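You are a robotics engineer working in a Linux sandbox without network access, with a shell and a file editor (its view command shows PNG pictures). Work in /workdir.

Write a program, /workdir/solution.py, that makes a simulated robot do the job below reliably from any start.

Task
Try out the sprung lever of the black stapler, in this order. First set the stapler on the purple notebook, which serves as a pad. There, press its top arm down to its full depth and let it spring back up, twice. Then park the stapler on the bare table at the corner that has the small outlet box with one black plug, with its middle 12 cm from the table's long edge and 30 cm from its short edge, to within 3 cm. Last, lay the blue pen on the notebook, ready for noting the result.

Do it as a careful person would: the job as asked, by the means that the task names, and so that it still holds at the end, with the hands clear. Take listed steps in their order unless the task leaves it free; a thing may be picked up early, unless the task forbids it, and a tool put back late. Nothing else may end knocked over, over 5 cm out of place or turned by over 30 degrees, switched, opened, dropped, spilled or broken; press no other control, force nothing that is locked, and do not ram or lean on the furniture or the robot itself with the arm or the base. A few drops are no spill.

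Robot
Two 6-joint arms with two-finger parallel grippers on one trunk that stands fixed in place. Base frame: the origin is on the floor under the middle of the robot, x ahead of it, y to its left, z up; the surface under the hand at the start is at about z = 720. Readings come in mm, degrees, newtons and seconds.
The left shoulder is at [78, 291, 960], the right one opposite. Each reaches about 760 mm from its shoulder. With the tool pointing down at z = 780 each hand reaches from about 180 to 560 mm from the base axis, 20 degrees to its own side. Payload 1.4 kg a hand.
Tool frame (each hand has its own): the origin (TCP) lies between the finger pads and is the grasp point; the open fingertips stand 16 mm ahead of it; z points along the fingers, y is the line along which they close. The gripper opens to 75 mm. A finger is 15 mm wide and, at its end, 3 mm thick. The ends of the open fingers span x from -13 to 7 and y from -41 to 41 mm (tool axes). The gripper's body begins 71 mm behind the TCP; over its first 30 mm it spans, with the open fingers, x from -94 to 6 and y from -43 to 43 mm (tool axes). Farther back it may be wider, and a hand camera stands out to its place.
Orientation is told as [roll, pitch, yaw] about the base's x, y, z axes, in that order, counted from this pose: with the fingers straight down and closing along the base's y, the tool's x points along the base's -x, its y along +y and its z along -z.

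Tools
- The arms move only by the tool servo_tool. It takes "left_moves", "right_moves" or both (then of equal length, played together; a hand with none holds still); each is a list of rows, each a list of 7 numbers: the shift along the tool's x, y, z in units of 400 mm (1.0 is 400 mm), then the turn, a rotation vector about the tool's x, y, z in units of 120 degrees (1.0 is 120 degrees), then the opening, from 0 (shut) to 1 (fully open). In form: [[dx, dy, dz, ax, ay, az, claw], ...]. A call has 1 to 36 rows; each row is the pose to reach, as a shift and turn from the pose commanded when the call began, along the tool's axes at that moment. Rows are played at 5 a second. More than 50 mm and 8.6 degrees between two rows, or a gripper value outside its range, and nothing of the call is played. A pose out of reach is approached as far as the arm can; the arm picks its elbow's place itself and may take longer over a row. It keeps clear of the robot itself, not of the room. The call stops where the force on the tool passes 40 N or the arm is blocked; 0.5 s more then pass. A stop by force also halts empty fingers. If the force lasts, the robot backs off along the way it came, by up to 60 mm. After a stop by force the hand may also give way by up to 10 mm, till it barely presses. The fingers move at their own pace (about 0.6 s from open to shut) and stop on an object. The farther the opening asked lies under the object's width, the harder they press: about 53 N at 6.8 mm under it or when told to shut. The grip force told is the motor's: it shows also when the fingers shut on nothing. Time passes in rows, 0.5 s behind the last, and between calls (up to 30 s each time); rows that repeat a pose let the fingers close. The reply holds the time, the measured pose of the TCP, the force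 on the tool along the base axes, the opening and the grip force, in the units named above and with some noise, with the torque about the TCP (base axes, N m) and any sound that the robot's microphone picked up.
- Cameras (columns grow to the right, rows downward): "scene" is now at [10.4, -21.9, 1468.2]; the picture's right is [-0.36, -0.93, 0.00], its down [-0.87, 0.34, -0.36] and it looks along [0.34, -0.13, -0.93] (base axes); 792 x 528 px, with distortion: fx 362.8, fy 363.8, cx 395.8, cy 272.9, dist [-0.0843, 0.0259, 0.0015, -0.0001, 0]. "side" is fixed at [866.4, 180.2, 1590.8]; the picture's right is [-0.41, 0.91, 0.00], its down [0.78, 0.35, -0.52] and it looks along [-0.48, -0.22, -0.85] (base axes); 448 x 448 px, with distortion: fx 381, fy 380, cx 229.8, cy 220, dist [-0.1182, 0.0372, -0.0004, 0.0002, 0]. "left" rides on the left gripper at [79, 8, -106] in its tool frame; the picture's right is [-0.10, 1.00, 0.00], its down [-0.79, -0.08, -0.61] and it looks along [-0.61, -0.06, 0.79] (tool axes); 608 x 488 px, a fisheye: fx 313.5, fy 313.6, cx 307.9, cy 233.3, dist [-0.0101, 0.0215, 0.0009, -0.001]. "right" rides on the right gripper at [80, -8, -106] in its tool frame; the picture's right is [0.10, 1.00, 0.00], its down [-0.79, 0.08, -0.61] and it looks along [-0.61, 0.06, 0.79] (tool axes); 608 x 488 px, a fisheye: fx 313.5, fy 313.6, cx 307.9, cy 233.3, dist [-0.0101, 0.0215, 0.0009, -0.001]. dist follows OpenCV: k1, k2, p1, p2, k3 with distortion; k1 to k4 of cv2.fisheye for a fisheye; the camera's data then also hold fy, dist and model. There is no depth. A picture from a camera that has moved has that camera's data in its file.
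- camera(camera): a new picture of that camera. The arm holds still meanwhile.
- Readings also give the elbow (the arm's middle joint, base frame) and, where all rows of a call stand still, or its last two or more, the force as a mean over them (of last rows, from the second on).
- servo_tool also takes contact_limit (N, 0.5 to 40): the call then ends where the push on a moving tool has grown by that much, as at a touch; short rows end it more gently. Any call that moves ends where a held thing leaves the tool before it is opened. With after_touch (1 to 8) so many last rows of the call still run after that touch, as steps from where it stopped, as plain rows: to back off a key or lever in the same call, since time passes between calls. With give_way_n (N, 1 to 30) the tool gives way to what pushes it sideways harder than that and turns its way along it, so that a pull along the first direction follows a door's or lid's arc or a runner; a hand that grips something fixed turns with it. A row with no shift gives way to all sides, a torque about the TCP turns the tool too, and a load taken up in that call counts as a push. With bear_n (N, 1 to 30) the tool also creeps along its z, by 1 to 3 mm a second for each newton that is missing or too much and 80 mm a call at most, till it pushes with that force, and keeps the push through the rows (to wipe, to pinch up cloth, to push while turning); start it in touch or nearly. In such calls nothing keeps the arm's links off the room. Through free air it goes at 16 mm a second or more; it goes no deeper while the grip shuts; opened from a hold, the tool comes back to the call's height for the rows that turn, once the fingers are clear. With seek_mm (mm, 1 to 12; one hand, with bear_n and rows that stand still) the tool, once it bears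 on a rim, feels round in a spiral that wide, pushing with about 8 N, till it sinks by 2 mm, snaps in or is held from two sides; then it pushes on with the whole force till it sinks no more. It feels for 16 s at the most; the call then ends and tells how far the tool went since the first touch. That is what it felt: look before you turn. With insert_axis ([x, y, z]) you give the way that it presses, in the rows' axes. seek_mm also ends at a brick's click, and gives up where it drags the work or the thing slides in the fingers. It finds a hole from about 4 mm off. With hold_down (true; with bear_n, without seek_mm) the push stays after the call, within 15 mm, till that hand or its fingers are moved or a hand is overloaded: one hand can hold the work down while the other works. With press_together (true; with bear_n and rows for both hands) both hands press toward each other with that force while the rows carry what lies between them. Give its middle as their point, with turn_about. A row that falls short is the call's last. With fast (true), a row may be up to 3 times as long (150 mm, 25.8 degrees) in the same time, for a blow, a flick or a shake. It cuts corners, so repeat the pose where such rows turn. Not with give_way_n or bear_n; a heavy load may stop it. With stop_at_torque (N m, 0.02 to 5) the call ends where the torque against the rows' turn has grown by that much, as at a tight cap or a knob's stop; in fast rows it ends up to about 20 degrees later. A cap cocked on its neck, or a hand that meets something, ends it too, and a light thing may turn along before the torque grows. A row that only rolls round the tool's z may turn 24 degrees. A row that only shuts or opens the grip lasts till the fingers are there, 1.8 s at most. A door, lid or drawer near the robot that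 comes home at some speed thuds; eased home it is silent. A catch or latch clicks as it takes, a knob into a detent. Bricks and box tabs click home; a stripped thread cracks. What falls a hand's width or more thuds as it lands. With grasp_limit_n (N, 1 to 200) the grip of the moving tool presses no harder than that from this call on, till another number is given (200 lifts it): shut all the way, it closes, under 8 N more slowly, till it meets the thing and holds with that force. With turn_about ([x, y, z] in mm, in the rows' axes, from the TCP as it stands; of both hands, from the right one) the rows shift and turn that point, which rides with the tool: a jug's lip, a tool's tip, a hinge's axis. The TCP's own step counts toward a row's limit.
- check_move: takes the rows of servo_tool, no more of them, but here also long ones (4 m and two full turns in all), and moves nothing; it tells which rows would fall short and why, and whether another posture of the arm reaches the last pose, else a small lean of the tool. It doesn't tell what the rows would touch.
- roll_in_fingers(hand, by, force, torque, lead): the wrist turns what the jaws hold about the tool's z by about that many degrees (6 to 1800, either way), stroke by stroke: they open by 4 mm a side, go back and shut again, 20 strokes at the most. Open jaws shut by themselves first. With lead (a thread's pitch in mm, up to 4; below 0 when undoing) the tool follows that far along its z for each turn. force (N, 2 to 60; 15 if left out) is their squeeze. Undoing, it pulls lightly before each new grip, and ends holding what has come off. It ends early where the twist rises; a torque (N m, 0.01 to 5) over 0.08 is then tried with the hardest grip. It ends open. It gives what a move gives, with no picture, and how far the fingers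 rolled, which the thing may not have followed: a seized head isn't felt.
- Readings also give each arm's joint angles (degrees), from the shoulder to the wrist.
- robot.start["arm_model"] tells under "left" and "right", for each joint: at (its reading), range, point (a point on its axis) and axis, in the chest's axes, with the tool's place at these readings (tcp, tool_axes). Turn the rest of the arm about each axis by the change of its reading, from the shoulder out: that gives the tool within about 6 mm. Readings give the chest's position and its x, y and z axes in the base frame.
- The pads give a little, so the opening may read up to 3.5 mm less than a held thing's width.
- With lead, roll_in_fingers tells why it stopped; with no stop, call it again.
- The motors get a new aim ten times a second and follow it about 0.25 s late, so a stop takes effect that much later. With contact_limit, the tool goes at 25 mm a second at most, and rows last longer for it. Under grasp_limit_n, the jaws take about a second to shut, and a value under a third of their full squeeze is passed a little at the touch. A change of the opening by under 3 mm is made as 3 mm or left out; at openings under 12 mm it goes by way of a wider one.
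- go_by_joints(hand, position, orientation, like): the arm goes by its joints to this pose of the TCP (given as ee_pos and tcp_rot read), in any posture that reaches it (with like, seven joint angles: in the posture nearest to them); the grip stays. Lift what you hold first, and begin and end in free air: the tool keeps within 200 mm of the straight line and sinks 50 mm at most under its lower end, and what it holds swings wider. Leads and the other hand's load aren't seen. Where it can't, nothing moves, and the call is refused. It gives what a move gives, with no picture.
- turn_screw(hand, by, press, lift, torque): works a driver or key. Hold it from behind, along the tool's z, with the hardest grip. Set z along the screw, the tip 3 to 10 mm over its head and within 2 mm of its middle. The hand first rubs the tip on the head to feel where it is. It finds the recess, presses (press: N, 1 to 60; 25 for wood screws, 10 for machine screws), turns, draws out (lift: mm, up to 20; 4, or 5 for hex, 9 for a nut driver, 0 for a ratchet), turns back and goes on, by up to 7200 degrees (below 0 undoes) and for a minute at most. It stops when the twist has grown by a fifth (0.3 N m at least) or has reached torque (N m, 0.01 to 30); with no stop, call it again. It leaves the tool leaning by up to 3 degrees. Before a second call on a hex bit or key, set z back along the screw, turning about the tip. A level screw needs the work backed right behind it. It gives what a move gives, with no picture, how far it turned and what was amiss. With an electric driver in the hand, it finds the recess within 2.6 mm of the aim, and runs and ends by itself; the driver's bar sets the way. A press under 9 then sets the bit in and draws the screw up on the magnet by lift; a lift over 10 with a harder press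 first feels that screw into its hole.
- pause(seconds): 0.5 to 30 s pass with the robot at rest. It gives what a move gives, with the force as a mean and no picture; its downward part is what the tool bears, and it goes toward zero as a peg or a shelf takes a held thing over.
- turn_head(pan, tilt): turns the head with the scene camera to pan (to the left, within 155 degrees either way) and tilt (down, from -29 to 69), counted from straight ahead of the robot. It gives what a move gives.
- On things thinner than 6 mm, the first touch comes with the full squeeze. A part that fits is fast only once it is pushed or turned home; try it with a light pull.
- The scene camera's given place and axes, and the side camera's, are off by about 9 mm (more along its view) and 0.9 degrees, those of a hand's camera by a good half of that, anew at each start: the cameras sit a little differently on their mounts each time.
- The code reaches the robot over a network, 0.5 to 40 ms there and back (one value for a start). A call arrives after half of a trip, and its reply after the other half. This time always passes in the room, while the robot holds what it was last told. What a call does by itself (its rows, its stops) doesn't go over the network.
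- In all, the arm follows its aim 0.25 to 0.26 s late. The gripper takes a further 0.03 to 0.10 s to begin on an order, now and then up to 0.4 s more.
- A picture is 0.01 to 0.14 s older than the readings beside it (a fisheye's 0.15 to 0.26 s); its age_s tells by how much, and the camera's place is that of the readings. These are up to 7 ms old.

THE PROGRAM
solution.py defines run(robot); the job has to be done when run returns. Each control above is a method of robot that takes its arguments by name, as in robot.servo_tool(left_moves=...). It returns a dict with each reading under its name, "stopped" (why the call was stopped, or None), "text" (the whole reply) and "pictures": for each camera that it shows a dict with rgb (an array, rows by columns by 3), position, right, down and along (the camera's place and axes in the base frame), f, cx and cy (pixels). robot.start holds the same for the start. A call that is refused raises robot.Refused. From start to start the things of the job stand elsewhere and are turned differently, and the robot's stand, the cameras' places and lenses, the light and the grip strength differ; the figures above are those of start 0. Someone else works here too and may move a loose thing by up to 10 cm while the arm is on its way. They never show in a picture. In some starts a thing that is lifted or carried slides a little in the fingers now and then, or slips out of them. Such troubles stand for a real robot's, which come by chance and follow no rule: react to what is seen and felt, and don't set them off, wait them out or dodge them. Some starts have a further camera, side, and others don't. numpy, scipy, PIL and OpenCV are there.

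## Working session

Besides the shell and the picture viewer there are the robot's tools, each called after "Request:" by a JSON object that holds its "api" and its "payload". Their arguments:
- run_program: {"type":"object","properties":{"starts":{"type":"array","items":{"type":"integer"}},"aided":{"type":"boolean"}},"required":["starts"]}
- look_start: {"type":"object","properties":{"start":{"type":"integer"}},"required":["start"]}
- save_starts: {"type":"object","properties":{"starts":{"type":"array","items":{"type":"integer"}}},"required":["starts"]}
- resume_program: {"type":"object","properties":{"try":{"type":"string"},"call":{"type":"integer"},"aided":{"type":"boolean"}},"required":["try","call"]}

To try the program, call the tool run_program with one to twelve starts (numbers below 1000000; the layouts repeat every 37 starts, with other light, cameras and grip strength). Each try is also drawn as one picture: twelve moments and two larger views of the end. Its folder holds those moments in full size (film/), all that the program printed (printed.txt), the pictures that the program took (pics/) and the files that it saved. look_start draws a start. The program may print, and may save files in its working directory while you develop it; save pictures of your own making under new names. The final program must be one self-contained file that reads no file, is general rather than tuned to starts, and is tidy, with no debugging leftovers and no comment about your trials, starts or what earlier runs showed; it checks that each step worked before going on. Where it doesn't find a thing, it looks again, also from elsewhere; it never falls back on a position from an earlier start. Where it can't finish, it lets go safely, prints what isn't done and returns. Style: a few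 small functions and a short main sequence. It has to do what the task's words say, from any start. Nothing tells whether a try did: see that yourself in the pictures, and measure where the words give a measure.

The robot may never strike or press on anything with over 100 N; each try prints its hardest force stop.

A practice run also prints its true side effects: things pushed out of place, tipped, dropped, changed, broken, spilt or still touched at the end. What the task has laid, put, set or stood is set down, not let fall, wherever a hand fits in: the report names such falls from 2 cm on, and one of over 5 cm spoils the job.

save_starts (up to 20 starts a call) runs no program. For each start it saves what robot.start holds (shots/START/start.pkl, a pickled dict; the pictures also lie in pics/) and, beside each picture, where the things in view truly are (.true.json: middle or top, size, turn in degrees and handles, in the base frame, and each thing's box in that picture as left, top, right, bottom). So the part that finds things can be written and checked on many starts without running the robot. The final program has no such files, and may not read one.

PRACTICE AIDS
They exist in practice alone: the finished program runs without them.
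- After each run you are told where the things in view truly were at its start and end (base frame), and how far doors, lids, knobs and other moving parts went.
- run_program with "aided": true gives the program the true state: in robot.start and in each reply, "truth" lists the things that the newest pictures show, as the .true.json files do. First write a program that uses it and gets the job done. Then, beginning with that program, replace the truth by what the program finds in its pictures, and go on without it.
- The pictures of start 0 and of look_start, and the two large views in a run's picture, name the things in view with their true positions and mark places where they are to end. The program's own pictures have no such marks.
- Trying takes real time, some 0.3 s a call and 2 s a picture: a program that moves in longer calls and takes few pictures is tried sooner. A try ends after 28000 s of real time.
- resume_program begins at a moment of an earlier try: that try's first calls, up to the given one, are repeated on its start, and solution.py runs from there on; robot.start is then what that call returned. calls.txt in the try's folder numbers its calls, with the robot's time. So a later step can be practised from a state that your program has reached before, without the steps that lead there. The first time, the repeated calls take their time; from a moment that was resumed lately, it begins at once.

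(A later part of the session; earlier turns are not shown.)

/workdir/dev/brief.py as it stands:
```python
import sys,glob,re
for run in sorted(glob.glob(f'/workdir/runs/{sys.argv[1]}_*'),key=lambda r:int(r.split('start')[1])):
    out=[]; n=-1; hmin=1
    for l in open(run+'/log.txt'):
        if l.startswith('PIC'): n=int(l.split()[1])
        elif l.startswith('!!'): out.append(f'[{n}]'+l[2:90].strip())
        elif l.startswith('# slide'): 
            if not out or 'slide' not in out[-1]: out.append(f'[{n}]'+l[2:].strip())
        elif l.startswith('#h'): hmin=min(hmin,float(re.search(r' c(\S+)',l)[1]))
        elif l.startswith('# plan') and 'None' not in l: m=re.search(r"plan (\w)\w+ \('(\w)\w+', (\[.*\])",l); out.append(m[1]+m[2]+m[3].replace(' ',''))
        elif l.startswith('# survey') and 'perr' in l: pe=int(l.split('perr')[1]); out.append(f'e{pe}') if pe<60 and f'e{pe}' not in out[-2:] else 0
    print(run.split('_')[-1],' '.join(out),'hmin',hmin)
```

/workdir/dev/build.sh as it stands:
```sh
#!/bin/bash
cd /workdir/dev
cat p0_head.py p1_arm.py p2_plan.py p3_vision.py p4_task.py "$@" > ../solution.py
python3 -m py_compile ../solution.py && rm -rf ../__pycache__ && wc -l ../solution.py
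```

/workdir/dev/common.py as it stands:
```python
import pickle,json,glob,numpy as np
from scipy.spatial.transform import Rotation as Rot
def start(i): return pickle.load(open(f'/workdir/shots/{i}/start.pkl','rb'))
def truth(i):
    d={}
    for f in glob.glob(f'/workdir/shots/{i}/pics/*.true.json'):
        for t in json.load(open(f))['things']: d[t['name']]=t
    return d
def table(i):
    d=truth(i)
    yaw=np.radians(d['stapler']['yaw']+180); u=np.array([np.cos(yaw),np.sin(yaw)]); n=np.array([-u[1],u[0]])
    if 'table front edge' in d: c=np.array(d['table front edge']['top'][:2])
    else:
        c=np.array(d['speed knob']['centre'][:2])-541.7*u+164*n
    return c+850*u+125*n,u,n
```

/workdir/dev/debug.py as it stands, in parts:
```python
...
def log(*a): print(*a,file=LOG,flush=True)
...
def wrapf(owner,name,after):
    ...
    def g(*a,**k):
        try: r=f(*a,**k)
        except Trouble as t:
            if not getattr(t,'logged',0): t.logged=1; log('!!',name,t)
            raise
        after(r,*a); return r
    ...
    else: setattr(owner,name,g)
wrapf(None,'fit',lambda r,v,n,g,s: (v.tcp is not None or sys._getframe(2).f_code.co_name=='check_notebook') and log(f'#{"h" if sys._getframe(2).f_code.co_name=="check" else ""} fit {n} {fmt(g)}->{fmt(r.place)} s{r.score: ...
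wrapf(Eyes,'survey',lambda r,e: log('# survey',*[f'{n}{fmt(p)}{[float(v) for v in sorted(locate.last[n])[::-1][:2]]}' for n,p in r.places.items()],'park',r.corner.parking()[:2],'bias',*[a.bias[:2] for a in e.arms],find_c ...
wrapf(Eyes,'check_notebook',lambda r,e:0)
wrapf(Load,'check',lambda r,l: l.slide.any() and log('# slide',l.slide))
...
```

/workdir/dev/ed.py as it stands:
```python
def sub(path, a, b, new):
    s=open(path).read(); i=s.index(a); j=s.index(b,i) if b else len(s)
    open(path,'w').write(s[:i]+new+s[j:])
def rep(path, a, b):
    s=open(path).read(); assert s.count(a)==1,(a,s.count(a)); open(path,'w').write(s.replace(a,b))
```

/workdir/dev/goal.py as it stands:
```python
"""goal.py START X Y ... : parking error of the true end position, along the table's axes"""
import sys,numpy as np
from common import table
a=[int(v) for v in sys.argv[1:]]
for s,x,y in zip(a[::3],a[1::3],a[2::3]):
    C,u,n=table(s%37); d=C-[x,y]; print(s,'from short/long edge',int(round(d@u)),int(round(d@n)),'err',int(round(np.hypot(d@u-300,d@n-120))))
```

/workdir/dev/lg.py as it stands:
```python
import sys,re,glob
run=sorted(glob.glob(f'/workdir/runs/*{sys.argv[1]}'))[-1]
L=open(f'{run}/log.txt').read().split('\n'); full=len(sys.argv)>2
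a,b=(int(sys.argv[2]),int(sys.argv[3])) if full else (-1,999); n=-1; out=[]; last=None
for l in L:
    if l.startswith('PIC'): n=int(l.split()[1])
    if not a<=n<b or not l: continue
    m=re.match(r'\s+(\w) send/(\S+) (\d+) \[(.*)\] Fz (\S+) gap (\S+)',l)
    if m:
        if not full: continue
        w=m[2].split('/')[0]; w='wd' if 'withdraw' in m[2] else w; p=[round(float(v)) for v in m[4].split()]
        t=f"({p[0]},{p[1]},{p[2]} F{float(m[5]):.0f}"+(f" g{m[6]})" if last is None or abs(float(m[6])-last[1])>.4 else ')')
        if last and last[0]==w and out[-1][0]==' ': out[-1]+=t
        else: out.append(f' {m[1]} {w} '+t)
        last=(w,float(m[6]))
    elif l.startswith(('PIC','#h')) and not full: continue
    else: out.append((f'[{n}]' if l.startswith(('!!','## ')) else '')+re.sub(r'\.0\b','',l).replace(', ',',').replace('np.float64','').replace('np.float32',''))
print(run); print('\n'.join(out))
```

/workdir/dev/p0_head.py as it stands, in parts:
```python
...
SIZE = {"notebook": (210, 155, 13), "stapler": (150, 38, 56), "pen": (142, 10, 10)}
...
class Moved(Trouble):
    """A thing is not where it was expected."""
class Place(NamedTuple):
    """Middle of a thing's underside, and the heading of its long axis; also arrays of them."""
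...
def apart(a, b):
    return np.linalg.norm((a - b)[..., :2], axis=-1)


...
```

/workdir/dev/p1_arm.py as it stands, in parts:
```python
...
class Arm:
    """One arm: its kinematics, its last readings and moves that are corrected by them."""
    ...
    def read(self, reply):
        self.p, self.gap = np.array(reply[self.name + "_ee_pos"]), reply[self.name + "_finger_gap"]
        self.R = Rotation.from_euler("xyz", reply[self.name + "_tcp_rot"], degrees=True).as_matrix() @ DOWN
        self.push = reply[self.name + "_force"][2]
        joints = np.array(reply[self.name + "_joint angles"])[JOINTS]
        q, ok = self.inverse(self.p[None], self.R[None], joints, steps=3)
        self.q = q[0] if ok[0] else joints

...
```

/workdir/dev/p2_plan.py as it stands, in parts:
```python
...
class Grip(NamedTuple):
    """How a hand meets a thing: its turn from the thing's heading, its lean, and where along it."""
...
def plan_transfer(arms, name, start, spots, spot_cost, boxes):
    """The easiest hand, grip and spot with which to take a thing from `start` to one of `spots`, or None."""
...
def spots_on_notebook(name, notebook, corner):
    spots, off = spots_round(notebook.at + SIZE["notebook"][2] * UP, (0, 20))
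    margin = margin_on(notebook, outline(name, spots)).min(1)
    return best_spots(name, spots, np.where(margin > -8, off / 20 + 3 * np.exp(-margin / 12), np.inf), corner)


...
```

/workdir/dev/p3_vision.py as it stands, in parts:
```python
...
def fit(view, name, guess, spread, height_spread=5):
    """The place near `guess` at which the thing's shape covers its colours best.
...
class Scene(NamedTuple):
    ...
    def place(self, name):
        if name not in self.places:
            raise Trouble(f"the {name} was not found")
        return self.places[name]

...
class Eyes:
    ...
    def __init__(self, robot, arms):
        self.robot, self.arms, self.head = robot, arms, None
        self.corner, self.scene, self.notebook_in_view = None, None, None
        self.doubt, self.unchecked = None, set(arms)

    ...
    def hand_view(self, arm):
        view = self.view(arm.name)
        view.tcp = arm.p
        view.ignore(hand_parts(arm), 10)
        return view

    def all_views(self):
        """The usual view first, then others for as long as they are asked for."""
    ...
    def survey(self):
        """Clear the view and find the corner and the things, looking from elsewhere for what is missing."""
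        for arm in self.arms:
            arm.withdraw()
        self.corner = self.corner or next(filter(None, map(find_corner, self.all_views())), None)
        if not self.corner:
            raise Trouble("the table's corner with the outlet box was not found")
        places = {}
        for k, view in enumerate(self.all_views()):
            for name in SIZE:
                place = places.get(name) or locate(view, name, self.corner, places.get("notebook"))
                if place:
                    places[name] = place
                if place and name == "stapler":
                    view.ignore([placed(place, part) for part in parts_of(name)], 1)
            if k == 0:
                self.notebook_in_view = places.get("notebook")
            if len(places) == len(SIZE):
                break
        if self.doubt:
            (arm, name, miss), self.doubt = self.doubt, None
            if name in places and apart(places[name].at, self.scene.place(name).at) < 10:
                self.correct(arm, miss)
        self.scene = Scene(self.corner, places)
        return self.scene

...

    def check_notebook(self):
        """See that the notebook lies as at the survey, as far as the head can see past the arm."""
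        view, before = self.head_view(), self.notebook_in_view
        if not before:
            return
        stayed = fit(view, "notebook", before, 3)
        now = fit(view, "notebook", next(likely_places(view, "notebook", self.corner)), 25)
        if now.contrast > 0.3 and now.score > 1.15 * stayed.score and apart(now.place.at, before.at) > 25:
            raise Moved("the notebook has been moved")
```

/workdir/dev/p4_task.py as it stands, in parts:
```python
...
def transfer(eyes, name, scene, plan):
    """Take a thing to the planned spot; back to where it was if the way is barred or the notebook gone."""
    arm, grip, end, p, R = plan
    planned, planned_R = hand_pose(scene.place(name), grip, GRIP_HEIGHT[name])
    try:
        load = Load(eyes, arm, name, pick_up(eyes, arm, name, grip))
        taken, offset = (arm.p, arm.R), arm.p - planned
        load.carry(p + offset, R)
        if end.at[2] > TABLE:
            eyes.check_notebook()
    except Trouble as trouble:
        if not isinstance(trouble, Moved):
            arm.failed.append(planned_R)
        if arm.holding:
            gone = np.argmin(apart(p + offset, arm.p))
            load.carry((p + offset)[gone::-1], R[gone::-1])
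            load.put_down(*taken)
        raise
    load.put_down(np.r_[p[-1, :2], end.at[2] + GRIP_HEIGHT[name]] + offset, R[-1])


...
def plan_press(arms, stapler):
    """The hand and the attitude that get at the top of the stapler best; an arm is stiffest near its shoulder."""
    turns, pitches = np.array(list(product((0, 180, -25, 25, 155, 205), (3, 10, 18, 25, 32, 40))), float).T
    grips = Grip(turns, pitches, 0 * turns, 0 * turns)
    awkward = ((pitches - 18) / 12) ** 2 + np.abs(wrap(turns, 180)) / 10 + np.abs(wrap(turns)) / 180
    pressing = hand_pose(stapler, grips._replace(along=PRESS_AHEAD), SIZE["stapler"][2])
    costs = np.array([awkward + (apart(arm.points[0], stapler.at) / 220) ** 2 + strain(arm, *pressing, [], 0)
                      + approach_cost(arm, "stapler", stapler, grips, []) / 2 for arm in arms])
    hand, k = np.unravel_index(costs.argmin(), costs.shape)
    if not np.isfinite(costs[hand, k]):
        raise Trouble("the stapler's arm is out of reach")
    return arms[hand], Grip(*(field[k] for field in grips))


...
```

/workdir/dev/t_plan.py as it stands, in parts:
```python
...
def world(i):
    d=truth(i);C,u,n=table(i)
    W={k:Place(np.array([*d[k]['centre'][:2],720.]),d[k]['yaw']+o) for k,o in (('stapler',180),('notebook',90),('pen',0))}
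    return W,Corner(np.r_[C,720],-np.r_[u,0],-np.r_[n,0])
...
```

```bash
cd /workdir/dev && python3 - <<'E'
from ed import *
sub('p4_task.py','    turns, pitches = np.array(list(product((0, 180, -25','    pressing = hand_pose','''    side, skew, pitch, along = np.array(
        list(product((0, 180), (0, -14, 14, -28, 28), (3, 10, 18, 25, 32, 40), (-18, 0, 18, 36))), float).T
    grips = Grip(side + skew, pitch, 0 * pitch, along)
    awkward = ((pitch - 18) / 12) ** 2 + np.abs(skew) / 10 + side / 180 + (along / 25) ** 2
''')
E
cat > t_press.py <<'E'
from t_plan import *
exec(open('p3_vision.py').read()+open('p4_task.py').read())
rng=np.random.default_rng(0)
for i in range(27):
    rb=types.SimpleNamespace(start=start(i)); arms=[Arm(rb,'left'),Arm(rb,'right')]
    W,co=world(i); bx=lambda n:[(W[k],SIZE[k]) for k in W if k!=n]
    e=plan_transfer(arms,'stapler',W['stapler'],*spots_on_notebook('stapler',W['notebook'],co),bx('stapler')).end
    out=[]
    for t in range(8):
        for a in arms: a.bias=np.r_[rng.normal(0,10,2),0]
        st=Place(e.at+np.r_[rng.normal(0,10,2),0],e.yaw+rng.normal(0,3))
        try: a,g=plan_press(arms,st); out.append(f"{a.name[0]}{g.turn:.0f},{g.pitch:.0f},{g.along:.0f}")
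        except Trouble: out.append('NONE')
    print(i,e.at[:2],int(e.yaw),[int(apart(a.points[0],e.at)) for a in arms],' '.join(out))
E
python3 t_press.py
```

```text
0 [ 322. -165.] 60 [533, 294] r0,18,0 r0,18,0 r0,18,0 r0,18,0 r0,18,0 r0,18,0 r0,18,0 r0,18,0
1 [ 288. -191.] 48 [541, 252] r14,10,0 r0,10,18 r0,10,0 r0,10,18 r14,18,0 r0,10,18 r0,10,18 r0,10,18
2 [ 286. -287.] 48 [628, 226] r0,10,0 r14,10,18 r14,10,18 r0,10,0 r14,10,0 r0,10,18 r14,10,0 r14,10,18
3 [345. -90.] 84 [482, 353] r0,18,0 r0,18,0 r0,18,0 r0,18,0 r0,18,0 r0,18,0 r0,18,0 r0,18,0
4 [ 286. -187.] 48 [536, 252] r0,10,18 r0,10,18 r0,18,0 r0,10,18 r14,10,0 r14,10,0 r0,10,18 r14,18,0
5 [ 260. -278.] 72 [611, 201] r28,18,36 r0,10,18 r14,18,18 l180,40,18 r0,18,0 r0,10,18 r0,18,0 r14,10,18
6 [311. -14.] 60 [401, 380] r0,18,0 r0,18,0 r0,18,0 r0,18,0 r0,18,0 r0,18,0 r0,18,0 r0,18,0
7 [ 304. -314.] 48 [660, 244] r0,18,0 r0,18,0 r0,10,18 r0,10,0 r0,18,0 r0,10,18 r0,10,18 r0,18,0
8 [ 278. -180.] 108 [527, 248] r0,18,0 r0,18,0 r0,18,0 r0,18,0 l180,18,0 r-14,18,0 r0,18,0 r0,18,0
9 [ 352. -116.] 48 [508, 345] r0,18,0 r0,18,0 r0,18,0 r0,18,0 r0,18,0 r0,18,0 r0,18,0 r0,18,0
10 [ 289. -177.] 48 [528, 260] r0,10,18 r14,18,18 r0,10,18 r0,10,18 r14,10,0 r14,10,18 r0,10,18 r14,18,18
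11 [ 317. -250.] 24 [607, 261] r0,18,18 r28,10,18 r0,18,18 r0,10,18 r0,3,18 r0,10,18 r0,10,18 r0,10,18
12 [ 325. -252.] -36 [612, 269] r0,10,18 r0,10,18 r0,10,0 r0,18,0 r-14,18,18 r0,10,0 r0,10,0 r0,10,18
13 [ 303. -264.] -48 [614, 245] r0,10,0 r-14,10,0 r0,10,18 r-14,10,0 r0,10,18 r0,10,18 r-14,10,18 r0,10,18
14 [ 310. -141.] 48 [507, 296] r0,10,0 r0,10,18 r0,18,18 r0,18,0 r0,18,0 r14,18,0 r0,18,18 r0,18,0
15 [ 306. -124.] 48 [490, 302] r0,18,18 r0,18,18 r0,18,18 r0,18,0 r0,10,18 r0,18,18 r0,18,0 r0,10,18
16 [ 284. -160.] 96 [511, 264] r0,18,0 r0,18,0 r0,18,0 r0,18,0 r0,18,0 r0,18,0 r0,18,0 r0,18,0
17 [ 298. -173.] 48 [529, 269] r14,10,0 r0,10,18 r14,10,18 r0,10,0 r14,18,18 r14,18,18 r0,10,18 r0,10,18
18 [ 293. -105.] 60 [467, 303] r0,10,0 r0,18,0 r0,18,0 r0,18,0 r0,18,0 r0,18,18 r0,18,0 r14,18,18
19 [ 256. -283.] -72 [615, 196] r0,10,18 r0,10,0 r0,10,18 r0,18,0 r0,18,0 r0,10,18 r0,18,0 r0,10,18
20 [354. -76.] 48 [477, 369] r0,18,0 r0,18,0 r0,18,0 r0,18,0 r0,18,0 r0,18,0 r0,18,0 r0,18,0
21 [ 324. -144.] -36 [516, 306] r0,10,0 r0,18,0 r0,10,18 r0,10,18 r0,10,18 r0,10,18 r0,10,18 r0,18,0
22 [ 362. -164.] 48 [553, 331] r0,18,0 r0,18,0 r0,18,0 r0,18,0 r0,18,0 r0,18,0 r0,18,0 r0,18,0
23 [ 293. -195.] 96 [547, 255] r0,18,0 r0,18,0 r0,18,0 r0,18,0 r0,18,0 r0,18,0 r0,18,0 r0,18,0
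24 [ 314. -133.] 84 [502, 304] r0,18,0 r0,18,0 r0,18,0 r0,18,0 r0,18,0 r0,18,0 r0,18,0 r0,18,0
25 [ 349. -199.] 36 [576, 306] r0,18,0 r0,18,18 r0,18,0 r0,18,0 r0,18,0 r0,18,0 r0,18,0 r0,18,0
26 [ 262. -189.] 60 [529, 230] r14,10,18 r14,10,18 r14,10,18 r14,18,18 r0,10,18 r14,10,36 r14,18,18 r0,10,18
```

```bash
cd /workdir/dev && python3 - <<'E'
from ed import *
sub('p3_vision.py','    def check_notebook(',None,'''    def notebook_shift(self, arm, offset):
        """How far the hand finds the notebook from its surveyed place plus `offset`, if that is enough to matter."""
        at, yaw = self.scene.place("notebook")
        expected = Place(at + offset * [1, 1, 0], yaw)
        match = fit(self.hand_view(arm), "notebook", expected, 30)
        miss = apart(match.place.at, expected.at)
        if match.contrast < 0.15 or miss > 70:
            raise Moved("the notebook is not under the hand")
        return (match.place.at - expected.at) * (miss > 22)

''')
rep('p3_vision.py','''        self.corner, self.scene, self.notebook_in_view = None, None, None
        self.doubt, self.unchecked = None, set(arms)''','''        self.corner, self.scene, self.doubt, self.unchecked = None, None, None, set(arms)''')
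rep('p3_vision.py','''        for k, view in enumerate(self.all_views()):''','''        for view in self.all_views():''')
rep('p3_vision.py','''            if k == 0:
                self.notebook_in_view = places.get("notebook")
''','')
rep('p4_task.py','''            eyes.check_notebook()
''','''            offset = offset + eyes.notebook_shift(arm, offset)
''')
rep('debug.py',"wrapf(Eyes,'check_notebook',lambda r,e:0)","wrapf(Eyes,'notebook_shift',lambda r,*a: r.any() and log('# nbshift',r))")
rep('debug.py',"(v.tcp is not None or sys._getframe(2).f_code.co_name=='check_notebook')","v.tcp is not None")
rep('brief.py',"        elif l.startswith('#h')","        elif l.startswith('# nbshift'): out.append(l[2:].strip())\n        elif l.startswith('# fit notebook'): out.append('nb'+re.search(r' c(\\S+)',l)[1])\n        elif l.startswith('# press'): out.append('P'+l[8]+l[l.index('['):].strip().replace(' ',''))\n        elif l.startswith('#h')")
E
./build.sh debug.py
```

```text
1065 ../solution.py
```

Request:
{"api": "run_program", "payload": {"starts": [5,16,17,18,19,20]}}

```text
start 5: the program ran to its end; ended at 414 s after 308 calls; force stops 0; side effects: none; picture: runs/019_start5/film.png
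truly, at the start (base frame, mm): stapler middle [499.0, -53.0, 736.0], turned -135.0 degrees; notebook middle [260.0, -278.0, 726.0], turned -47.0 degrees; stapler arm middle [498.0, -54.0, 761.0], turned to -0.0 degrees (shut 0.0, open 9.0); table front edge top [95.0, -392.0, 720.0], turned -135.0 degrees; pen middle [569.0, 196.0, 725.0], turned -80.0 degrees; test probe middle [420.0, -293.0, 726.0], turned -135.0 degrees; printed wheel middle [509.0, -229.0, 760.0], turned to 0.0 degrees (shut 0.0, open 360.0); motor test rig middle [560.0, -178.0, 751.0], turned -135.0 degrees; USB cable middle [519.0, -347.0, 735.0]; USB plug middle [601.0, -244.0, 752.0], turned -141.0 degrees; speed knob middle [595.0, -125.0, 752.0], turned to 0.0 degrees (shut 0.0, open 270.0); long link middle [302.0, -472.0, 728.0], turned -127.0 degrees; red meter lead middle [371.0, -463.0, 726.0]; black meter lead middle [622.0, -212.0, 732.0]; meter dial middle [562.0, -414.0, 755.0], turned to 0.0 degrees (shut 0.0, open 270.0); wire connector middle [672.0, -361.0, 881.0], turned -147.0 degrees
truly, at the end (base frame, mm): stapler middle [489.0, 11.0, 736.0], turned -129.0 degrees; notebook middle [260.0, -278.0, 726.0], turned -47.0 degrees; stapler arm middle [488.0, 10.0, 761.0], turned to -0.0 degrees (shut 0.0, open 9.0); table front edge top [95.0, -392.0, 720.0], turned -135.0 degrees; pen middle [256.0, -264.0, 739.0], turned -96.0 degrees; long link middle [302.0, -472.0, 728.0], turned -127.0 degrees; red meter lead middle [371.0, -463.0, 726.0]; insulated screwdriver middle [149.0, -549.0, 726.0], turned 135.0 degrees; short link middle [175.0, -587.0, 728.0], turned -155.0 degrees; space bar middle [429.0, -598.0, 739.0], slid to -0.0 (shut 0.0, open 2.0); laptop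 middle [423.0, -636.0, 729.0], turned -142.0 degrees; enter key middle [338.0, -713.0, 739.0], slid to -0.0 (shut 0.0, open 2.0); laptop lid middle [514.0, -756.0, 847.0], turned to 112.1 degrees (shut 0.0, open 130.0); test probe middle [420.0, -293.0, 726.0], turned -135.0 degrees; meter dial middle [562.0, -414.0, 755.0], turned to 0.0 degrees (shut 0.0, open 270.0); circuit board middle [57.0, -679.0, 726.0], turned -130.0 degrees
truly, parts that move: stapler arm turns from 0 (shut) to 9 (open) degrees: -0 at the start, -0 to 9 on the way, -0 at the end; printed wheel turns from 0 (shut) to 360 (open) degrees: 0 at the start, 0 to 0 on the way, 0 at the end; speed knob turns from 0 (shut) to 270 (open) degrees: 0 at the start, 0 to 0 on the way, 0 at the end; meter dial turns from 0 (shut) to 270 (open) degrees: 0 at the start, 0 to 0 on the way, 0 at the end; space bar slides from 0 (shut) to 2 (open) mm: -0 at the start, -0 to -0 on the way, -0 at the end; enter key slides from 0 (shut) to 2 (open) mm: -0 at the start, -0 to -0 on the way, -0 at the end; laptop lid turns from 0 (shut) to 130 (open) degrees: 112.1 at the start, 112.1 to 112.1 on the way, 112.1 at the end; test button slides from 0 (shut) to 2 (open) mm: -0 at the start, -0 to -0 on the way, -0 at the end
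Trouble with the step 'lay the pen on the notebook': the pen is not where it was expected
Done.

start 16: the program ran to its end; ended at 309 s after 227 calls; force stops 0; side effects: none; picture: runs/019_start16/film.png
truly, at the start (base frame, mm): stapler middle [441.0, 61.0, 736.0], turned -135.0 degrees; notebook middle [284.0, -160.0, 726.0], turned -135.0 degrees; stapler arm middle [440.0, 60.0, 761.0], turned to -0.0 degrees (shut 0.0, open 9.0); pen middle [592.0, 103.0, 725.0], turned -168.0 degrees; printed wheel middle [509.0, -229.0, 760.0], turned to 0.0 degrees (shut 0.0, open 360.0); test probe middle [420.0, -293.0, 726.0], turned -135.0 degrees; motor test rig middle [560.0, -178.0, 751.0], turned -135.0 degrees; speed knob middle [595.0, -125.0, 752.0], turned to 0.0 degrees (shut 0.0, open 270.0); USB cable middle [519.0, -347.0, 735.0]; USB plug middle [601.0, -244.0, 752.0], turned -141.0 degrees; black meter lead middle [622.0, -212.0, 732.0]; long link middle [302.0, -472.0, 728.0], turned -127.0 degrees; red meter lead middle [371.0, -463.0, 726.0]; power supply cord middle [708.0, 3.0, 735.0]; link wire middle [657.0, -218.0, 731.0], turned -141.0 degrees; link wire middle [657.0, -224.0, 731.0], turned -141.0 degrees
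truly, at the end (base frame, mm): stapler middle [484.0, 1.0, 736.0], turned -65.0 degrees; notebook middle [285.0, -160.0, 726.0], turned -135.0 degrees; stapler arm middle [485.0, -1.0, 761.0], turned to -0.0 degrees (shut 0.0, open 9.0); table front edge top [95.0, -392.0, 720.0], turned -135.0 degrees; pen middle [287.0, -152.0, 739.0], turned 128.0 degrees; long link middle [302.0, -472.0, 728.0], turned -127.0 degrees; red meter lead middle [371.0, -463.0, 726.0]; short link middle [175.0, -587.0, 728.0], turned -155.0 degrees; insulated screwdriver middle [149.0, -549.0, 726.0], turned 135.0 degrees; space bar middle [429.0, -598.0, 739.0], slid to -0.0 (shut 0.0, open 2.0); laptop middle [423.0, -636.0, 729.0], turned -142.0 degrees; enter key middle [338.0, -713.0, 739.0], slid to -0.0 (shut 0.0, open 2.0); laptop lid middle [514.0, -756.0, 847.0], turned to 112.1 degrees (shut 0.0, open 130.0); test probe middle [420.0, -293.0, 726.0], turned -135.0 degrees; circuit board middle [57.0, -679.0, 726.0], turned -130.0 degrees; meter dial middle [562.0, -414.0, 755.0], turned to 0.0 degrees (shut 0.0, open 270.0)
truly, parts that move: stapler arm turns from 0 (shut) to 9 (open) degrees: -0 at the start, -0 to 9 on the way, -0 at the end; printed wheel turns from 0 (shut) to 360 (open) degrees: 0 at the start, 0 to 0 on the way, 0 at the end; speed knob turns from 0 (shut) to 270 (open) degrees: 0 at the start, 0 to 0 on the way, 0 at the end; meter dial turns from 0 (shut) to 270 (open) degrees: 0 at the start, 0 to 0 on the way, 0 at the end; space bar slides from 0 (shut) to 2 (open) mm: -0 at the start, -0 to -0 on the way, -0 at the end; enter key slides from 0 (shut) to 2 (open) mm: -0 at the start, -0 to -0 on the way, -0 at the end; laptop lid turns from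 0 (shut) to 130 (open) degrees: 112.1 at the start, 112.1 to 112.1 on the way, 112.1 at the end; test button slides from 0 (shut) to 2 (open) mm: -0 at the start, -0 to -0 on the way, -0 at the end
Done.

start 17: the program ran to its end; ended at 442 s after 247 calls; force stops 0; side effects: none; picture: runs/019_start17/film.png
truly, at the start (base frame, mm): stapler middle [471.0, -3.0, 736.0], turned -135.0 degrees; notebook middle [298.0, -173.0, 726.0], turned -46.0 degrees; stapler arm middle [470.0, -4.0, 761.0], turned to -0.0 degrees (shut 0.0, open 9.0); table front edge top [95.0, -392.0, 720.0], turned -135.0 degrees; pen middle [569.0, 151.0, 725.0], turned -22.0 degrees; printed wheel middle [509.0, -229.0, 760.0], turned to 0.0 degrees (shut 0.0, open 360.0); test probe middle [420.0, -293.0, 726.0], turned -135.0 degrees; motor test rig middle [560.0, -178.0, 751.0], turned -135.0 degrees; speed knob middle [595.0, -125.0, 752.0], turned to 0.0 degrees (shut 0.0, open 270.0); direction switch middle [611.0, -151.0, 756.0], turned to -0.0 degrees (shut -25.0, open 25.0); USB plug middle [601.0, -244.0, 752.0], turned -141.0 degrees
truly, at the end (base frame, mm): stapler middle [458.0, -12.0, 736.0], turned -131.0 degrees; notebook middle [298.0, -173.0, 726.0], turned -47.0 degrees; stapler arm middle [457.0, -13.0, 761.0], turned to -0.0 degrees (shut 0.0, open 9.0); table front edge top [95.0, -392.0, 720.0], turned -135.0 degrees; pen middle [569.0, 151.0, 725.0], turned -22.0 degrees; long link middle [302.0, -472.0, 728.0], turned -127.0 degrees; short link middle [175.0, -587.0, 728.0], turned -155.0 degrees; insulated screwdriver middle [149.0, -549.0, 726.0], turned 135.0 degrees; red meter lead middle [371.0, -463.0, 726.0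]; space bar middle [429.0, -598.0, 739.0], slid to -0.0 (shut 0.0, open 2.0); enter key middle [338.0, -713.0, 739.0], slid to -0.0 (shut 0.0, open 2.0); laptop middle [423.0, -636.0, 729.0], turned -142.0 degrees; laptop lid middle [514.0, -756.0, 847.0], turned to 112.1 degrees (shut 0.0, open 130.0); circuit board middle [57.0, -679.0, 726.0], turned -130.0 degrees; test probe middle [420.0, -293.0, 726.0], turned -135.0 degrees; meter dial middle [562.0, -414.0, 755.0], turned to 0.0 degrees (shut 0.0, open 270.0)
truly, parts that move: stapler arm turns from 0 (shut) to 9 (open) degrees: -0 at the start, -0 to 9 on the way, -0 at the end; printed wheel turns from 0 (shut) to 360 (open) degrees: 0 at the start, 0 to 0 on the way, 0 at the end; speed knob turns from 0 (shut) to 270 (open) degrees: 0 at the start, 0 to 0 on the way, 0 at the end; direction switch turns from -25 (shut) to 25 (open) degrees: -0 at the start, -0 to -0 on the way, -0 at the end; space bar slides from 0 (shut) to 2 (open) mm: -0 at the start, -0 to -0 on the way, -0 at the end; enter key slides from 0 (shut) to 2 (open) mm: -0 at the start, -0 to -0 on the way, -0 at the end; laptop lid turns from 0 (shut) to 130 (open) degrees: 112.1 at the start, 112.1 to 112.1 on the way, 112.1 at the end; meter dial turns from 0 (shut) to 270 (open) degrees: 0 at the start, 0 to 0 on the way, 0 at the end
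Trouble with the step 'set the stapler on the notebook': the stapler is not where it was expected
Trouble with the step 'park the stapler': the stapler is not where it was expected
Trouble with the step 'park the stapler': the fingers came down on something
Trouble with the step 'lay the pen on the notebook': the hand does not see the pen where it was
Trouble with the step 'lay the pen on the notebook': the hand does not see the pen where it was
Trouble with the step 'lay the pen on the notebook': the hand does not see the pen where it was
Trouble with the step 'lay the pen on the notebook': the hand does not see the pen where it was
Trouble with the step 'lay the pen on the notebook': the hand does not see the pen where it was
Trouble with the step 'lay the pen on the notebook': the hand does not see the pen where it was
Trouble with the step 'lay the pen on the notebook': the hand does not see the pen where it was
Trouble with the step 'lay the pen on the notebook': the hand does not see the pen where it was
Not done: lay the pen on the notebook

start 18: the program ran to its end; ended at 312 s after 229 calls; force stops 0; side effects: none; picture: runs/019_start18/film.png
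truly, at the start (base frame, mm): stapler middle [511.0, 3.0, 736.0], turned -135.0 degrees; notebook middle [293.0, -105.0, 726.0], turned -14.0 degrees; stapler arm middle [510.0, 2.0, 761.0], turned to -0.0 degrees (shut 0.0, open 9.0); pen middle [648.0, 244.0, 725.0], turned 97.0 degrees; test probe middle [420.0, -222.0, 726.0], turned -135.0 degrees; printed wheel middle [509.0, -158.0, 760.0], turned to 0.0 degrees (shut 0.0, open 360.0); motor test rig middle [560.0, -107.0, 751.0], turned -135.0 degrees; USB cable middle [519.0, -277.0, 735.0]; speed knob middle [595.0, -54.0, 752.0], turned to 0.0 degrees (shut 0.0, open 270.0); USB plug middle [601.0, -173.0, 752.0], turned -141.0 degrees; long link middle [302.0, -401.0, 728.0], turned -127.0 degrees; red meter lead middle [371.0, -392.0, 726.0]; black meter lead middle [622.0, -141.0, 732.0]; meter dial middle [562.0, -344.0, 755.0], turned to 0.0 degrees (shut 0.0, open 270.0); wire connector middle [672.0, -290.0, 881.0], turned -147.0 degrees; multimeter middle [576.0, -356.0, 741.0], turned -131.0 degrees
truly, at the end (base frame, mm): stapler middle [480.0, 86.0, 736.0], turned -93.0 degrees; notebook middle [293.0, -105.0, 726.0], turned -14.0 degrees; stapler arm middle [480.0, 85.0, 761.0], turned to -0.0 degrees (shut 0.0, open 9.0); table front edge top [95.0, -322.0, 720.0], turned -135.0 degrees; pen middle [291.0, -104.0, 737.0], turned 93.0 degrees; enter key middle [338.0, -642.0, 739.0], slid to -0.0 (shut 0.0, open 2.0); space bar middle [429.0, -527.0, 739.0], slid to -0.0 (shut 0.0, open 2.0); short link middle [175.0, -516.0, 728.0], turned -155.0 degrees; long link middle [302.0, -401.0, 728.0], turned -127.0 degrees; laptop middle [423.0, -565.0, 729.0], turned -142.0 degrees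; insulated screwdriver middle [149.0, -478.0, 726.0], turned 135.0 degrees; red meter lead middle [371.0, -392.0, 726.0]; laptop lid middle [514.0, -685.0, 847.0], turned to 112.1 degrees (shut 0.0, open 130.0); circuit board middle [57.0, -608.0, 726.0], turned -130.0 degrees; cross screwdriver middle [106.0, -714.0, 735.0], turned -131.0 degrees; laptop power key middle [575.0, -554.0, 739.0], slid to -0.0 (shut 0.0, open 2.0)
truly, parts that move: stapler arm turns from 0 (shut) to 9 (open) degrees: -0 at the start, -0 to 9 on the way, -0 at the end; printed wheel turns from 0 (shut) to 360 (open) degrees: 0 at the start, 0 to 0 on the way, 0 at the end; speed knob turns from 0 (shut) to 270 (open) degrees: 0 at the start, 0 to 0 on the way, 0 at the end; meter dial turns from 0 (shut) to 270 (open) degrees: 0 at the start, 0 to 0 on the way, 0 at the end; enter key slides from 0 (shut) to 2 (open) mm: -0 at the start, -0 to -0 on the way, -0 at the end; space bar slides from 0 (shut) to 2 (open) mm: -0 at the start, -0 to -0 on the way, -0 at the end; laptop lid turns from 0 (shut) to 130 (open) degrees: 112.1 at the start, 112.1 to 112.1 on the way, 112.1 at the end; laptop power key slides from 0 (shut) to 2 (open) mm: -0 at the start, -0 to -0 on the way, -0 at the end
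Done.

start 19: the program ran to its end; ended at 325 s after 233 calls; force stops 0; side effects: none; picture: runs/019_start19/film.png
truly, at the start (base frame, mm): stapler middle [429.0, 4.0, 736.0], turned -135.0 degrees; notebook middle [256.0, -283.0, 726.0], turned -132.0 degrees; stapler arm middle [428.0, 3.0, 761.0], turned to -0.0 degrees (shut 0.0, open 9.0); table front edge top [131.0, -428.0, 720.0], turned -135.0 degrees; pen middle [570.0, 127.0, 725.0], turned -107.0 degrees; test probe middle [456.0, -328.0, 726.0], turned -135.0 degrees; printed wheel middle [545.0, -264.0, 760.0], turned to 0.0 degrees (shut 0.0, open 360.0); motor test rig middle [595.0, -214.0, 751.0], turned -135.0 degrees; speed knob middle [630.0, -160.0, 752.0], turned to 0.0 degrees (shut 0.0, open 270.0); long link middle [337.0, -507.0, 728.0], turned -127.0 degrees; USB cable middle [554.0, -383.0, 735.0]; direction switch middle [646.0, -187.0, 756.0], turned to -0.0 degrees (shut -25.0, open 25.0); red meter lead middle [406.0, -498.0, 726.0]; USB plug middle [637.0, -279.0, 752.0], turned -141.0 degrees
truly, at the end (base frame, mm): stapler middle [516.0, -40.0, 736.0], turned -48.0 degrees; notebook middle [256.0, -283.0, 726.0], turned -132.0 degrees; stapler arm middle [517.0, -41.0, 761.0], turned to -0.0 degrees (shut 0.0, open 9.0); table front edge top [131.0, -428.0, 720.0], turned -135.0 degrees; pen middle [259.0, -285.0, 737.0], turned -72.0 degrees; long link middle [337.0, -507.0, 728.0], turned -127.0 degrees; insulated screwdriver middle [185.0, -584.0, 726.0], turned 135.0 degrees; short link middle [210.0, -622.0, 728.0], turned -155.0 degrees; red meter lead middle [406.0, -498.0, 726.0]; space bar middle [464.0, -633.0, 739.0],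 slid to -0.0 (shut 0.0, open 2.0); laptop middle [458.0, -672.0, 729.0], turned -142.0 degrees; enter key middle [373.0, -748.0, 739.0], slid to -0.0 (shut 0.0, open 2.0); test probe middle [456.0, -328.0, 726.0], turned -135.0 degrees; circuit board middle [92.0, -714.0, 726.0], turned -130.0 degrees; USB cable middle [554.0, -383.0, 735.0]; meter dial middle [597.0, -450.0, 755.0], turned to 0.0 degrees (shut 0.0, open 270.0)
truly, parts that move: stapler arm turns from 0 (shut) to 9 (open) degrees: -0 at the start, -0 to 9 on the way, -0 at the end; printed wheel turns from 0 (shut) to 360 (open) degrees: 0 at the start, 0 to 0 on the way, 0 at the end; speed knob turns from 0 (shut) to 270 (open) degrees: 0 at the start, 0 to 0 on the way, 0 at the end; direction switch turns from -25 (shut) to 25 (open) degrees: -0 at the start, -0 to -0 on the way, -0 at the end; space bar slides from 0 (shut) to 2 (open) mm: -0 at the start, -0 to -0 on the way, -0 at the end; enter key slides from 0 (shut) to 2 (open) mm: -0 at the start, -0 to -0 on the way, -0 at the end; laptop lid turns from 0 (shut) to 130 (open) degrees: 112.1 at the start, 112.1 to 112.1 on the way, 112.1 at the end; meter dial turns from 0 (shut) to 270 (open) degrees: 0 at the start, 0 to 0 on the way, 0 at the end
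Trouble with the step 'set the stapler on the notebook': the stapler has moved
Done.

start 20: the program ran to its end; ended at 315 s after 233 calls; force stops 0; side effects: none; picture: runs/019_start20/film.png
truly, at the start (base frame, mm): stapler middle [619.0, 24.0, 736.0], turned -135.0 degrees; notebook middle [354.0, -76.0, 726.0], turned 146.0 degrees; stapler arm middle [618.0, 23.0, 761.0], turned to -0.0 degrees (shut 0.0, open 9.0); table front edge top [166.0, -322.0, 720.0], turned -135.0 degrees; pen middle [635.0, 239.0, 725.0], turned 33.0 degrees; test probe middle [491.0, -222.0, 726.0], turned -135.0 degrees; printed wheel middle [580.0, -158.0, 760.0], turned to 0.0 degrees (shut 0.0, open 360.0); long link middle [373.0, -401.0, 728.0], turned -127.0 degrees; motor test rig middle [631.0, -107.0, 751.0], turned -135.0 degrees; red meter lead middle [442.0, -392.0, 726.0]; USB cable middle [590.0, -277.0, 735.0]; speed knob middle [665.0, -54.0, 752.0], turned to 0.0 degrees (shut 0.0, open 270.0); USB plug middle [672.0, -173.0, 752.0], turned -141.0 degrees; insulated screwdriver middle [220.0, -478.0, 726.0], turned 135.0 degrees; black meter lead middle [693.0, -141.0, 732.0]
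truly, at the end (base frame, mm): stapler middle [550.0, 67.0, 736.0], turned -132.0 degrees; notebook middle [354.0, -76.0, 726.0], turned 146.0 degrees; stapler arm middle [549.0, 66.0, 761.0], turned to -0.0 degrees (shut 0.0, open 9.0); table front edge top [166.0, -322.0, 720.0], turned -135.0 degrees; pen middle [347.0, -81.0, 738.0], turned 21.0 degrees; short link middle [246.0, -516.0, 728.0], turned -155.0 degrees; insulated screwdriver middle [220.0, -478.0, 726.0], turned 135.0 degrees; enter key middle [409.0, -642.0, 739.0], slid to -0.0 (shut 0.0, open 2.0); circuit board middle [127.0, -608.0, 726.0], turned -130.0 degrees; long link middle [373.0, -401.0, 728.0], turned -127.0 degrees; cross screwdriver middle [177.0, -714.0, 735.0], turned -131.0 degrees; space bar middle [500.0, -527.0, 739.0], slid to -0.0 (shut 0.0, open 2.0); laptop middle [493.0, -565.0, 729.0], turned -142.0 degrees; red meter lead middle [442.0, -392.0, 726.0]; solder dispenser middle [254.0, -770.0, 729.0], turned 145.0 degrees; laptop lid middle [585.0, -685.0, 847.0], turned to 112.1 degrees (shut 0.0, open 130.0)
truly, parts that move: stapler arm turns from 0 (shut) to 9 (open) degrees: -0 at the start, -0 to 9 on the way, -0 at the end; printed wheel turns from 0 (shut) to 360 (open) degrees: 0 at the start, 0 to 0 on the way, 0 at the end; speed knob turns from 0 (shut) to 270 (open) degrees: 0 at the start, 0 to 0 on the way, 0 at the end; enter key slides from 0 (shut) to 2 (open) mm: -0 at the start, -0 to -0 on the way, -0 at the end; space bar slides from 0 (shut) to 2 (open) mm: -0 at the start, -0 to -0 on the way, -0 at the end; laptop lid turns from 0 (shut) to 130 (open) degrees: 112.1 at the start, 112.1 to 112.1 on the way, 112.1 at the end; test button slides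 from 0 (shut) to 2 (open) mm: -0 at the start, -0 to -0 on the way, -0 at the end; direction switch turns from -25 (shut) to 25 (open) degrees: -0 at the start, -0 to -0 on the way, -0 at the end
Done.
```

```bash
cd /workdir/dev && python3 brief.py 019; python3 goal.py 5 489 11 16 484 1 17 458 -12 18 480 86 19 516 -40 20 550 67; python3 lg.py 019_start17 | cut -c1-230 | head -70
```

```text
start5 sr[0,25,0,-5] nb0.47 Pr[0,10,0,18] sl[180,41,0,8] e24 sr[0,31,0,-5] e7 pl[12,36,0,0] [59]first_look the pen is not where it was expected e7 pl[12,36,0,-18] nb0.40 nbshift [25.3 43.9  0. ] e7 hmin 0.5
start16 sr[0,25,0,-5] nb0.41 Pr[0,18,0,0] sl[180,25,0,-5] e5 pl[156,31,0,0] nb0.50 e5 hmin 0.56
start17 e10 sr[180,18,0,-5] [2]first_look the stapler is not where it was expected e9 sr[180,25,0,-5] nb0.33 nbshift [-25.2 -12.    0. ] Pr[0,10,0,18] sl[180,31,0,8] [25]first_look the stapler is not where it was expected sl[180,36,0,8] [28]pick_up the fingers came down on something sr[190,18,0,-18] e14 pl[0,31,0,0] [46]first_look the hand does not see the pen where it was e14 pl[0,31,0,0] [48]first_look the hand does not see the pen where it was e14 pl[0,31,0,0] [50]first_look the hand does not see the pen where it was e14 pl[0,31,0,0] [52]first_look the hand does not see the pen where it was e14 pl[0,31,0,0] [54]first_look the hand does not see the pen where it was e14 pl[0,31,0,0] [56]first_look the hand does not see the pen where it was e15 pl[0,31,0,0] [58]first_look the hand does not see the pen where it was e14 pl[0,31,0,0] [60]first_look the hand does not see the pen where it was hmin 0.48
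start18 sr[0,25,0,-5] [15]slide [  1.1   0.1 -31.4] nb0.41 [17]slide [  0.8  -0.  -31.2] Pr[14,10,0,18] sl[180,25,0,-5] e8 pl[204,36,7,0] nb0.49 e8 hmin 0.5
start19 sr[180,25,0,-5] [3]next_look the stapler has moved e8 sr[180,25,0,-5] [9]slide [  2.2  11.7 -22.3] nb0.41 [23]slide [ -1.   13.3 -21.3] Pr[0,18,0,0] sl[180,36,0,8] e6 pl[24,36,0,0] nb0.52 e7 hmin 0.27
start20 sr[0,41,0,-18] nb0.41 Pr[180,18,0,0] sr[0,36,0,-5] e2 pl[-12,36,0,0] nb0.44 nbshift [-14.4 -17.8   0. ] e2 hmin 0.63
5 from short/long edge 286 119 err 14
16 from short/long edge 298 121 err 3
17 from short/long edge 325 113 err 26
18 from short/long edge 291 109 err 15
19 from short/long edge 303 123 err 4
20 from short/long edge 303 121 err 4
/workdir/runs/019_start17
# survey notebook(277,-171,720 y44)[0.84] stapler(441,-1,720 y-138)[0.75,0.29] pen(530,152,720 y-23)[0.55,0.25] park [442.5 -10.1] bias [0. 0.] [0. 0.] [183. 333.] o1 perr 10
[1]## STEP set the stapler on the notebook presses 0
# plan stapler ('right',[180,18,0,-5],'(277,-171,733 y-120)',43)
# fit stapler (441,-1,720 y-138)->(464,-10,720 y-138) s7384 c0.81 [ 1.5  1.4 -4.6]
# fit stapler (441,-1,720 y42)->(473,-7,720 y43) s7459 c0.83 [ 2.1 -3.4 -6.4]
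[2]!! first_look the stapler is not where it was expected
# survey notebook(277,-171,720 y45)[0.83] stapler(441,-1,720 y-137)[0.74,0.29] pen(530,152,720 y-23)[0.55,0.25] park [442.5 -10.1] bias [32.3 -6.7] [32.3 -6.7] [183. 333.] o1 perr 9
[3]## STEP set the stapler on the notebook presses 0
# plan stapler ('right',[180,25,0,-5],'(277,-171,733 y-132)',43)
# fit stapler (474,-8,720 y-137)->(467,-12,720 y-136) s8450 c0.86 [-2.8  0.  -7.5]
# fit stapler (474,-8,720 y43)->(473,-7,720 y44) s8631 c0.88 [ 0.1 -3.  -9.6]
# fit stapler (473,-7,720 y-136)->(469,-6,720 y-135) s12067 c0.65 [-3.   0.6 -4.9]
# fit stapler (469,-6,720 y-135)->(469,-7,720 y-135) s22669 c0.67 [-4.8  2.8 -5.4]
# fit notebook (307,-175,720 y45)->(282,-187,720 y43) s28401 c0.33 [ 1.1 -1.1 -5.8]
# nbshift [-25.2 -12.    0. ]
# survey notebook(276,-170,720 y45)[0.72] stapler(263,-182,733 y50)[0.83,0.3] pen(530,152,720 y-23)[0.56,0.25] park [442.5 -10.1] bias [31.8 -5.7] [31.8 -5.7] [183. 333.] o1 perr 248
[19]## STEP press the stapler twice presses 0
# press right [0,10,0,18]
# fit stapler (295,-188,733 y50)->(280,-189,733 y48) s10306 c0.92 [-0.6 -3.7 -7.7]
# fit stapler (295,-188,733 y-130)->(276,-196,733 y-132) s10057 c0.91 [-5.3 -1.4 -5.3]
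# fit stapler (280,-189,733 y48)->(275,-190,733 y47) s14339 c0.79 [-0.7  0.  -6. ]
# fit stapler (275,-190,733 y47)->(274,-193,733 y47) s14599 c0.80 [-0.8  0.8 -6.1]
# fit stapler (274,-193,733 y47)->(275,-192,733 y47) s14543 c0.82 [-0.8  0.9 -6.7]
# survey notebook(277,-170,720 y45)[0.73] stapler(265,-182,733 y50)[0.83,0.29] pen(530,152,720 y-23)[0.56,0.25] park [442.5 -10.1] bias [16.6 -6.6] [16.6 -6.6] [183. 333.] o1 perr 247
[24]## STEP park the stapler presses 2
# plan stapler ('left',[180,31,0,8],'(443,-10,720 y84)',43)
# fit stapler (281,-188,733 y50)->(259,-223,733 y47) s4978 c0.88 [7.6 1.4 5.9]
# fit stapler (281,-188,733 y-130)->(254,-233,733 y-133) s4818 c0.87 [3.4 1.8 3.5]
[25]!! first_look the stapler is not where it was expected
# survey notebook(277,-172,720 y45)[0.73] stapler(265,-182,733 y50)[0.83,0.29] pen(530,152,720 y-23)[0.56,0.25] park [442.5 -10.1] bias [ -6.  -41.5] [16.6 -6.6] [183. 333.] o1 perr 247
[26]## STEP park the stapler presses 2
# plan stapler ('left',[180,36,0,8],'(443,-10,720 y84)',43)
# fit stapler (259,-223,733 y50)->(261,-221,733 y48) s7338 c0.87 [ 7.7  1.9 11.3]
# fit stapler (259,-223,733 y-130)->(257,-230,733 y-133) s7093 c0.83 [3.6 1.9 5.7]
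# fit stapler (261,-221,733 y48)->(261,-224,733 y48) s13468 c0.81 [ 5.8  3.  16.3]
[28]!! pick_up the fingers came down on something
# survey notebook(278,-170,720 y45)[0.73] stapler(264,-182,733 y-132)[0.83,0.3] pen(530,152,720 y-23)[0.55,0.24] park [442.5 -10.1] bias [ -3.5 -39.7] [16.6 -6.6] [183. 333.] o1 perr 248
[29]## STEP park the stapler presses 2
# plan stapler ('right',[190,18,0,-18],'(443,-10,720 y-132)',43)
# fit stapler (281,-189,733 y-132)->(278,-195,733 y-132) s8404 c0.84 [-5.2 -2.4 -5.6]
# fit stapler (281,-189,733 y48)->(280,-185,733 y48) s8849 c0.87 [ 0.1 -3.5 -8.5]
# fit stapler (280,-185,733 y-132)->(277,-192,733 y-131) s15011 c0.73 [-4.  -0.9 -1.4]
# fit stapler (277,-192,733 y-131)->(277,-192,733 y-131) s24973 c0.67 [-5.9  0.6 -3.2]
# survey notebook(277,-171,720 y45)[0.83] stapler(429,-10,720 y-135)[0.75,0.29] pen(530,152,720 y-23)[0.55,0.26] park [442.5 -10.1] bias [ -3.5 -39.7] [15.7 -2.3] [183. 333.] o1 perr 14
[45]## STEP lay the pen on the notebook presses 2
# plan pen ('left',[0,31,0,0],'(277,-171,733 y-96)',86)
# fit pen (527,112,720 y-23)->(551,178,720 y-20) s-58 c0.14 [-1.4  1.1  1. ]
# fit pen (527,112,720 y157)->(549,176,720 y160) s-51 c0.14 [-1.4  1.1  1. ]
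[46]!! first_look the hand does not see the pen where it was
# survey notebook(277,-170,720 y45)[0.83] stapler(428,-10,720 y-134)[0.75,0.3] pen(530,152,720 y-23)[0.55,0.24] park [442.5 -10.1] bias [ -3.5 -39.7] [15.7 -2.3] [183. 333.] o1 perr 14
[47]## STEP lay the pen on the notebook presses 2
# plan pen ('left',[0,31,0,0],'(277,-170,733 y-96)',86)
# fit pen (527,112,720 y-23)->(548,180,720 y-19) s-62 c0.27 [-1.5  1.   0.8]
# fit pen (527,112,720 y157)->(549,177,720 y162) s-55 c0.19 [-1.5  1.1  0.7]
[48]!! first_look the hand does not see the pen where it was
# survey notebook(278,-170,720 y46)[0.84] stapler(429,-10,720 y-135)[0.75,0.29] pen(530,152,720 y-23)[0.55,0.27] park [442.5 -10.1] bias [ -3.5 -39.7] [15.7 -2.3] [183. 333.] o1 perr 14
[49]## STEP lay the pen on the notebook presses 2
# plan pen ('left',[0,31,0,0],'(278,-170,733 y-96)',86)
# fit pen (527,112,720 y-23)->(550,179,720 y-19) s-59 c0.18 [-1.5  1.2  0.9]
# fit pen (527,112,720 y157)->(549,178,720 y161) s-54 c0.15 [-1.5  1.1  1. ]
[50]!! first_look the hand does not see the pen where it was
# survey notebook(277,-170,720 y45)[0.83] stapler(428,-10,720 y-135)[0.75,0.29] pen(530,152,720 y-23)[0.55,0.25] park [442.5 -10.1] bias [ -3.5 -39.7] [15.7 -2.3] [183. 333.] o1 perr 14
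[51]## STEP lay the pen on the notebook presses 2
# plan pen ('left',[0,31,0,0],'(277,-170,733 y-96)',86)
# fit pen (527,112,720 y-23)->(550,179,720 y-19) s-59 c0.17 [-1.5  1.2  1. ]
# fit pen (527,112,720 y157)->(549,177,720 y161) s-53 c0.16 [-1.4  1.1  0.8]
[52]!! first_look the hand does not see the pen where it was
# survey notebook(277,-170,720 y45)[0.83] stapler(429,-10,720 y-135)[0.75,0.29] pen(530,152,720 y-23)[0.55,0.25] park [442.5 -10.1] bias [ -3.5 -39.7] [15.7 -2.3] [183. 333.] o1 perr 14
[53]## STEP lay the pen on the notebook presses 2
```

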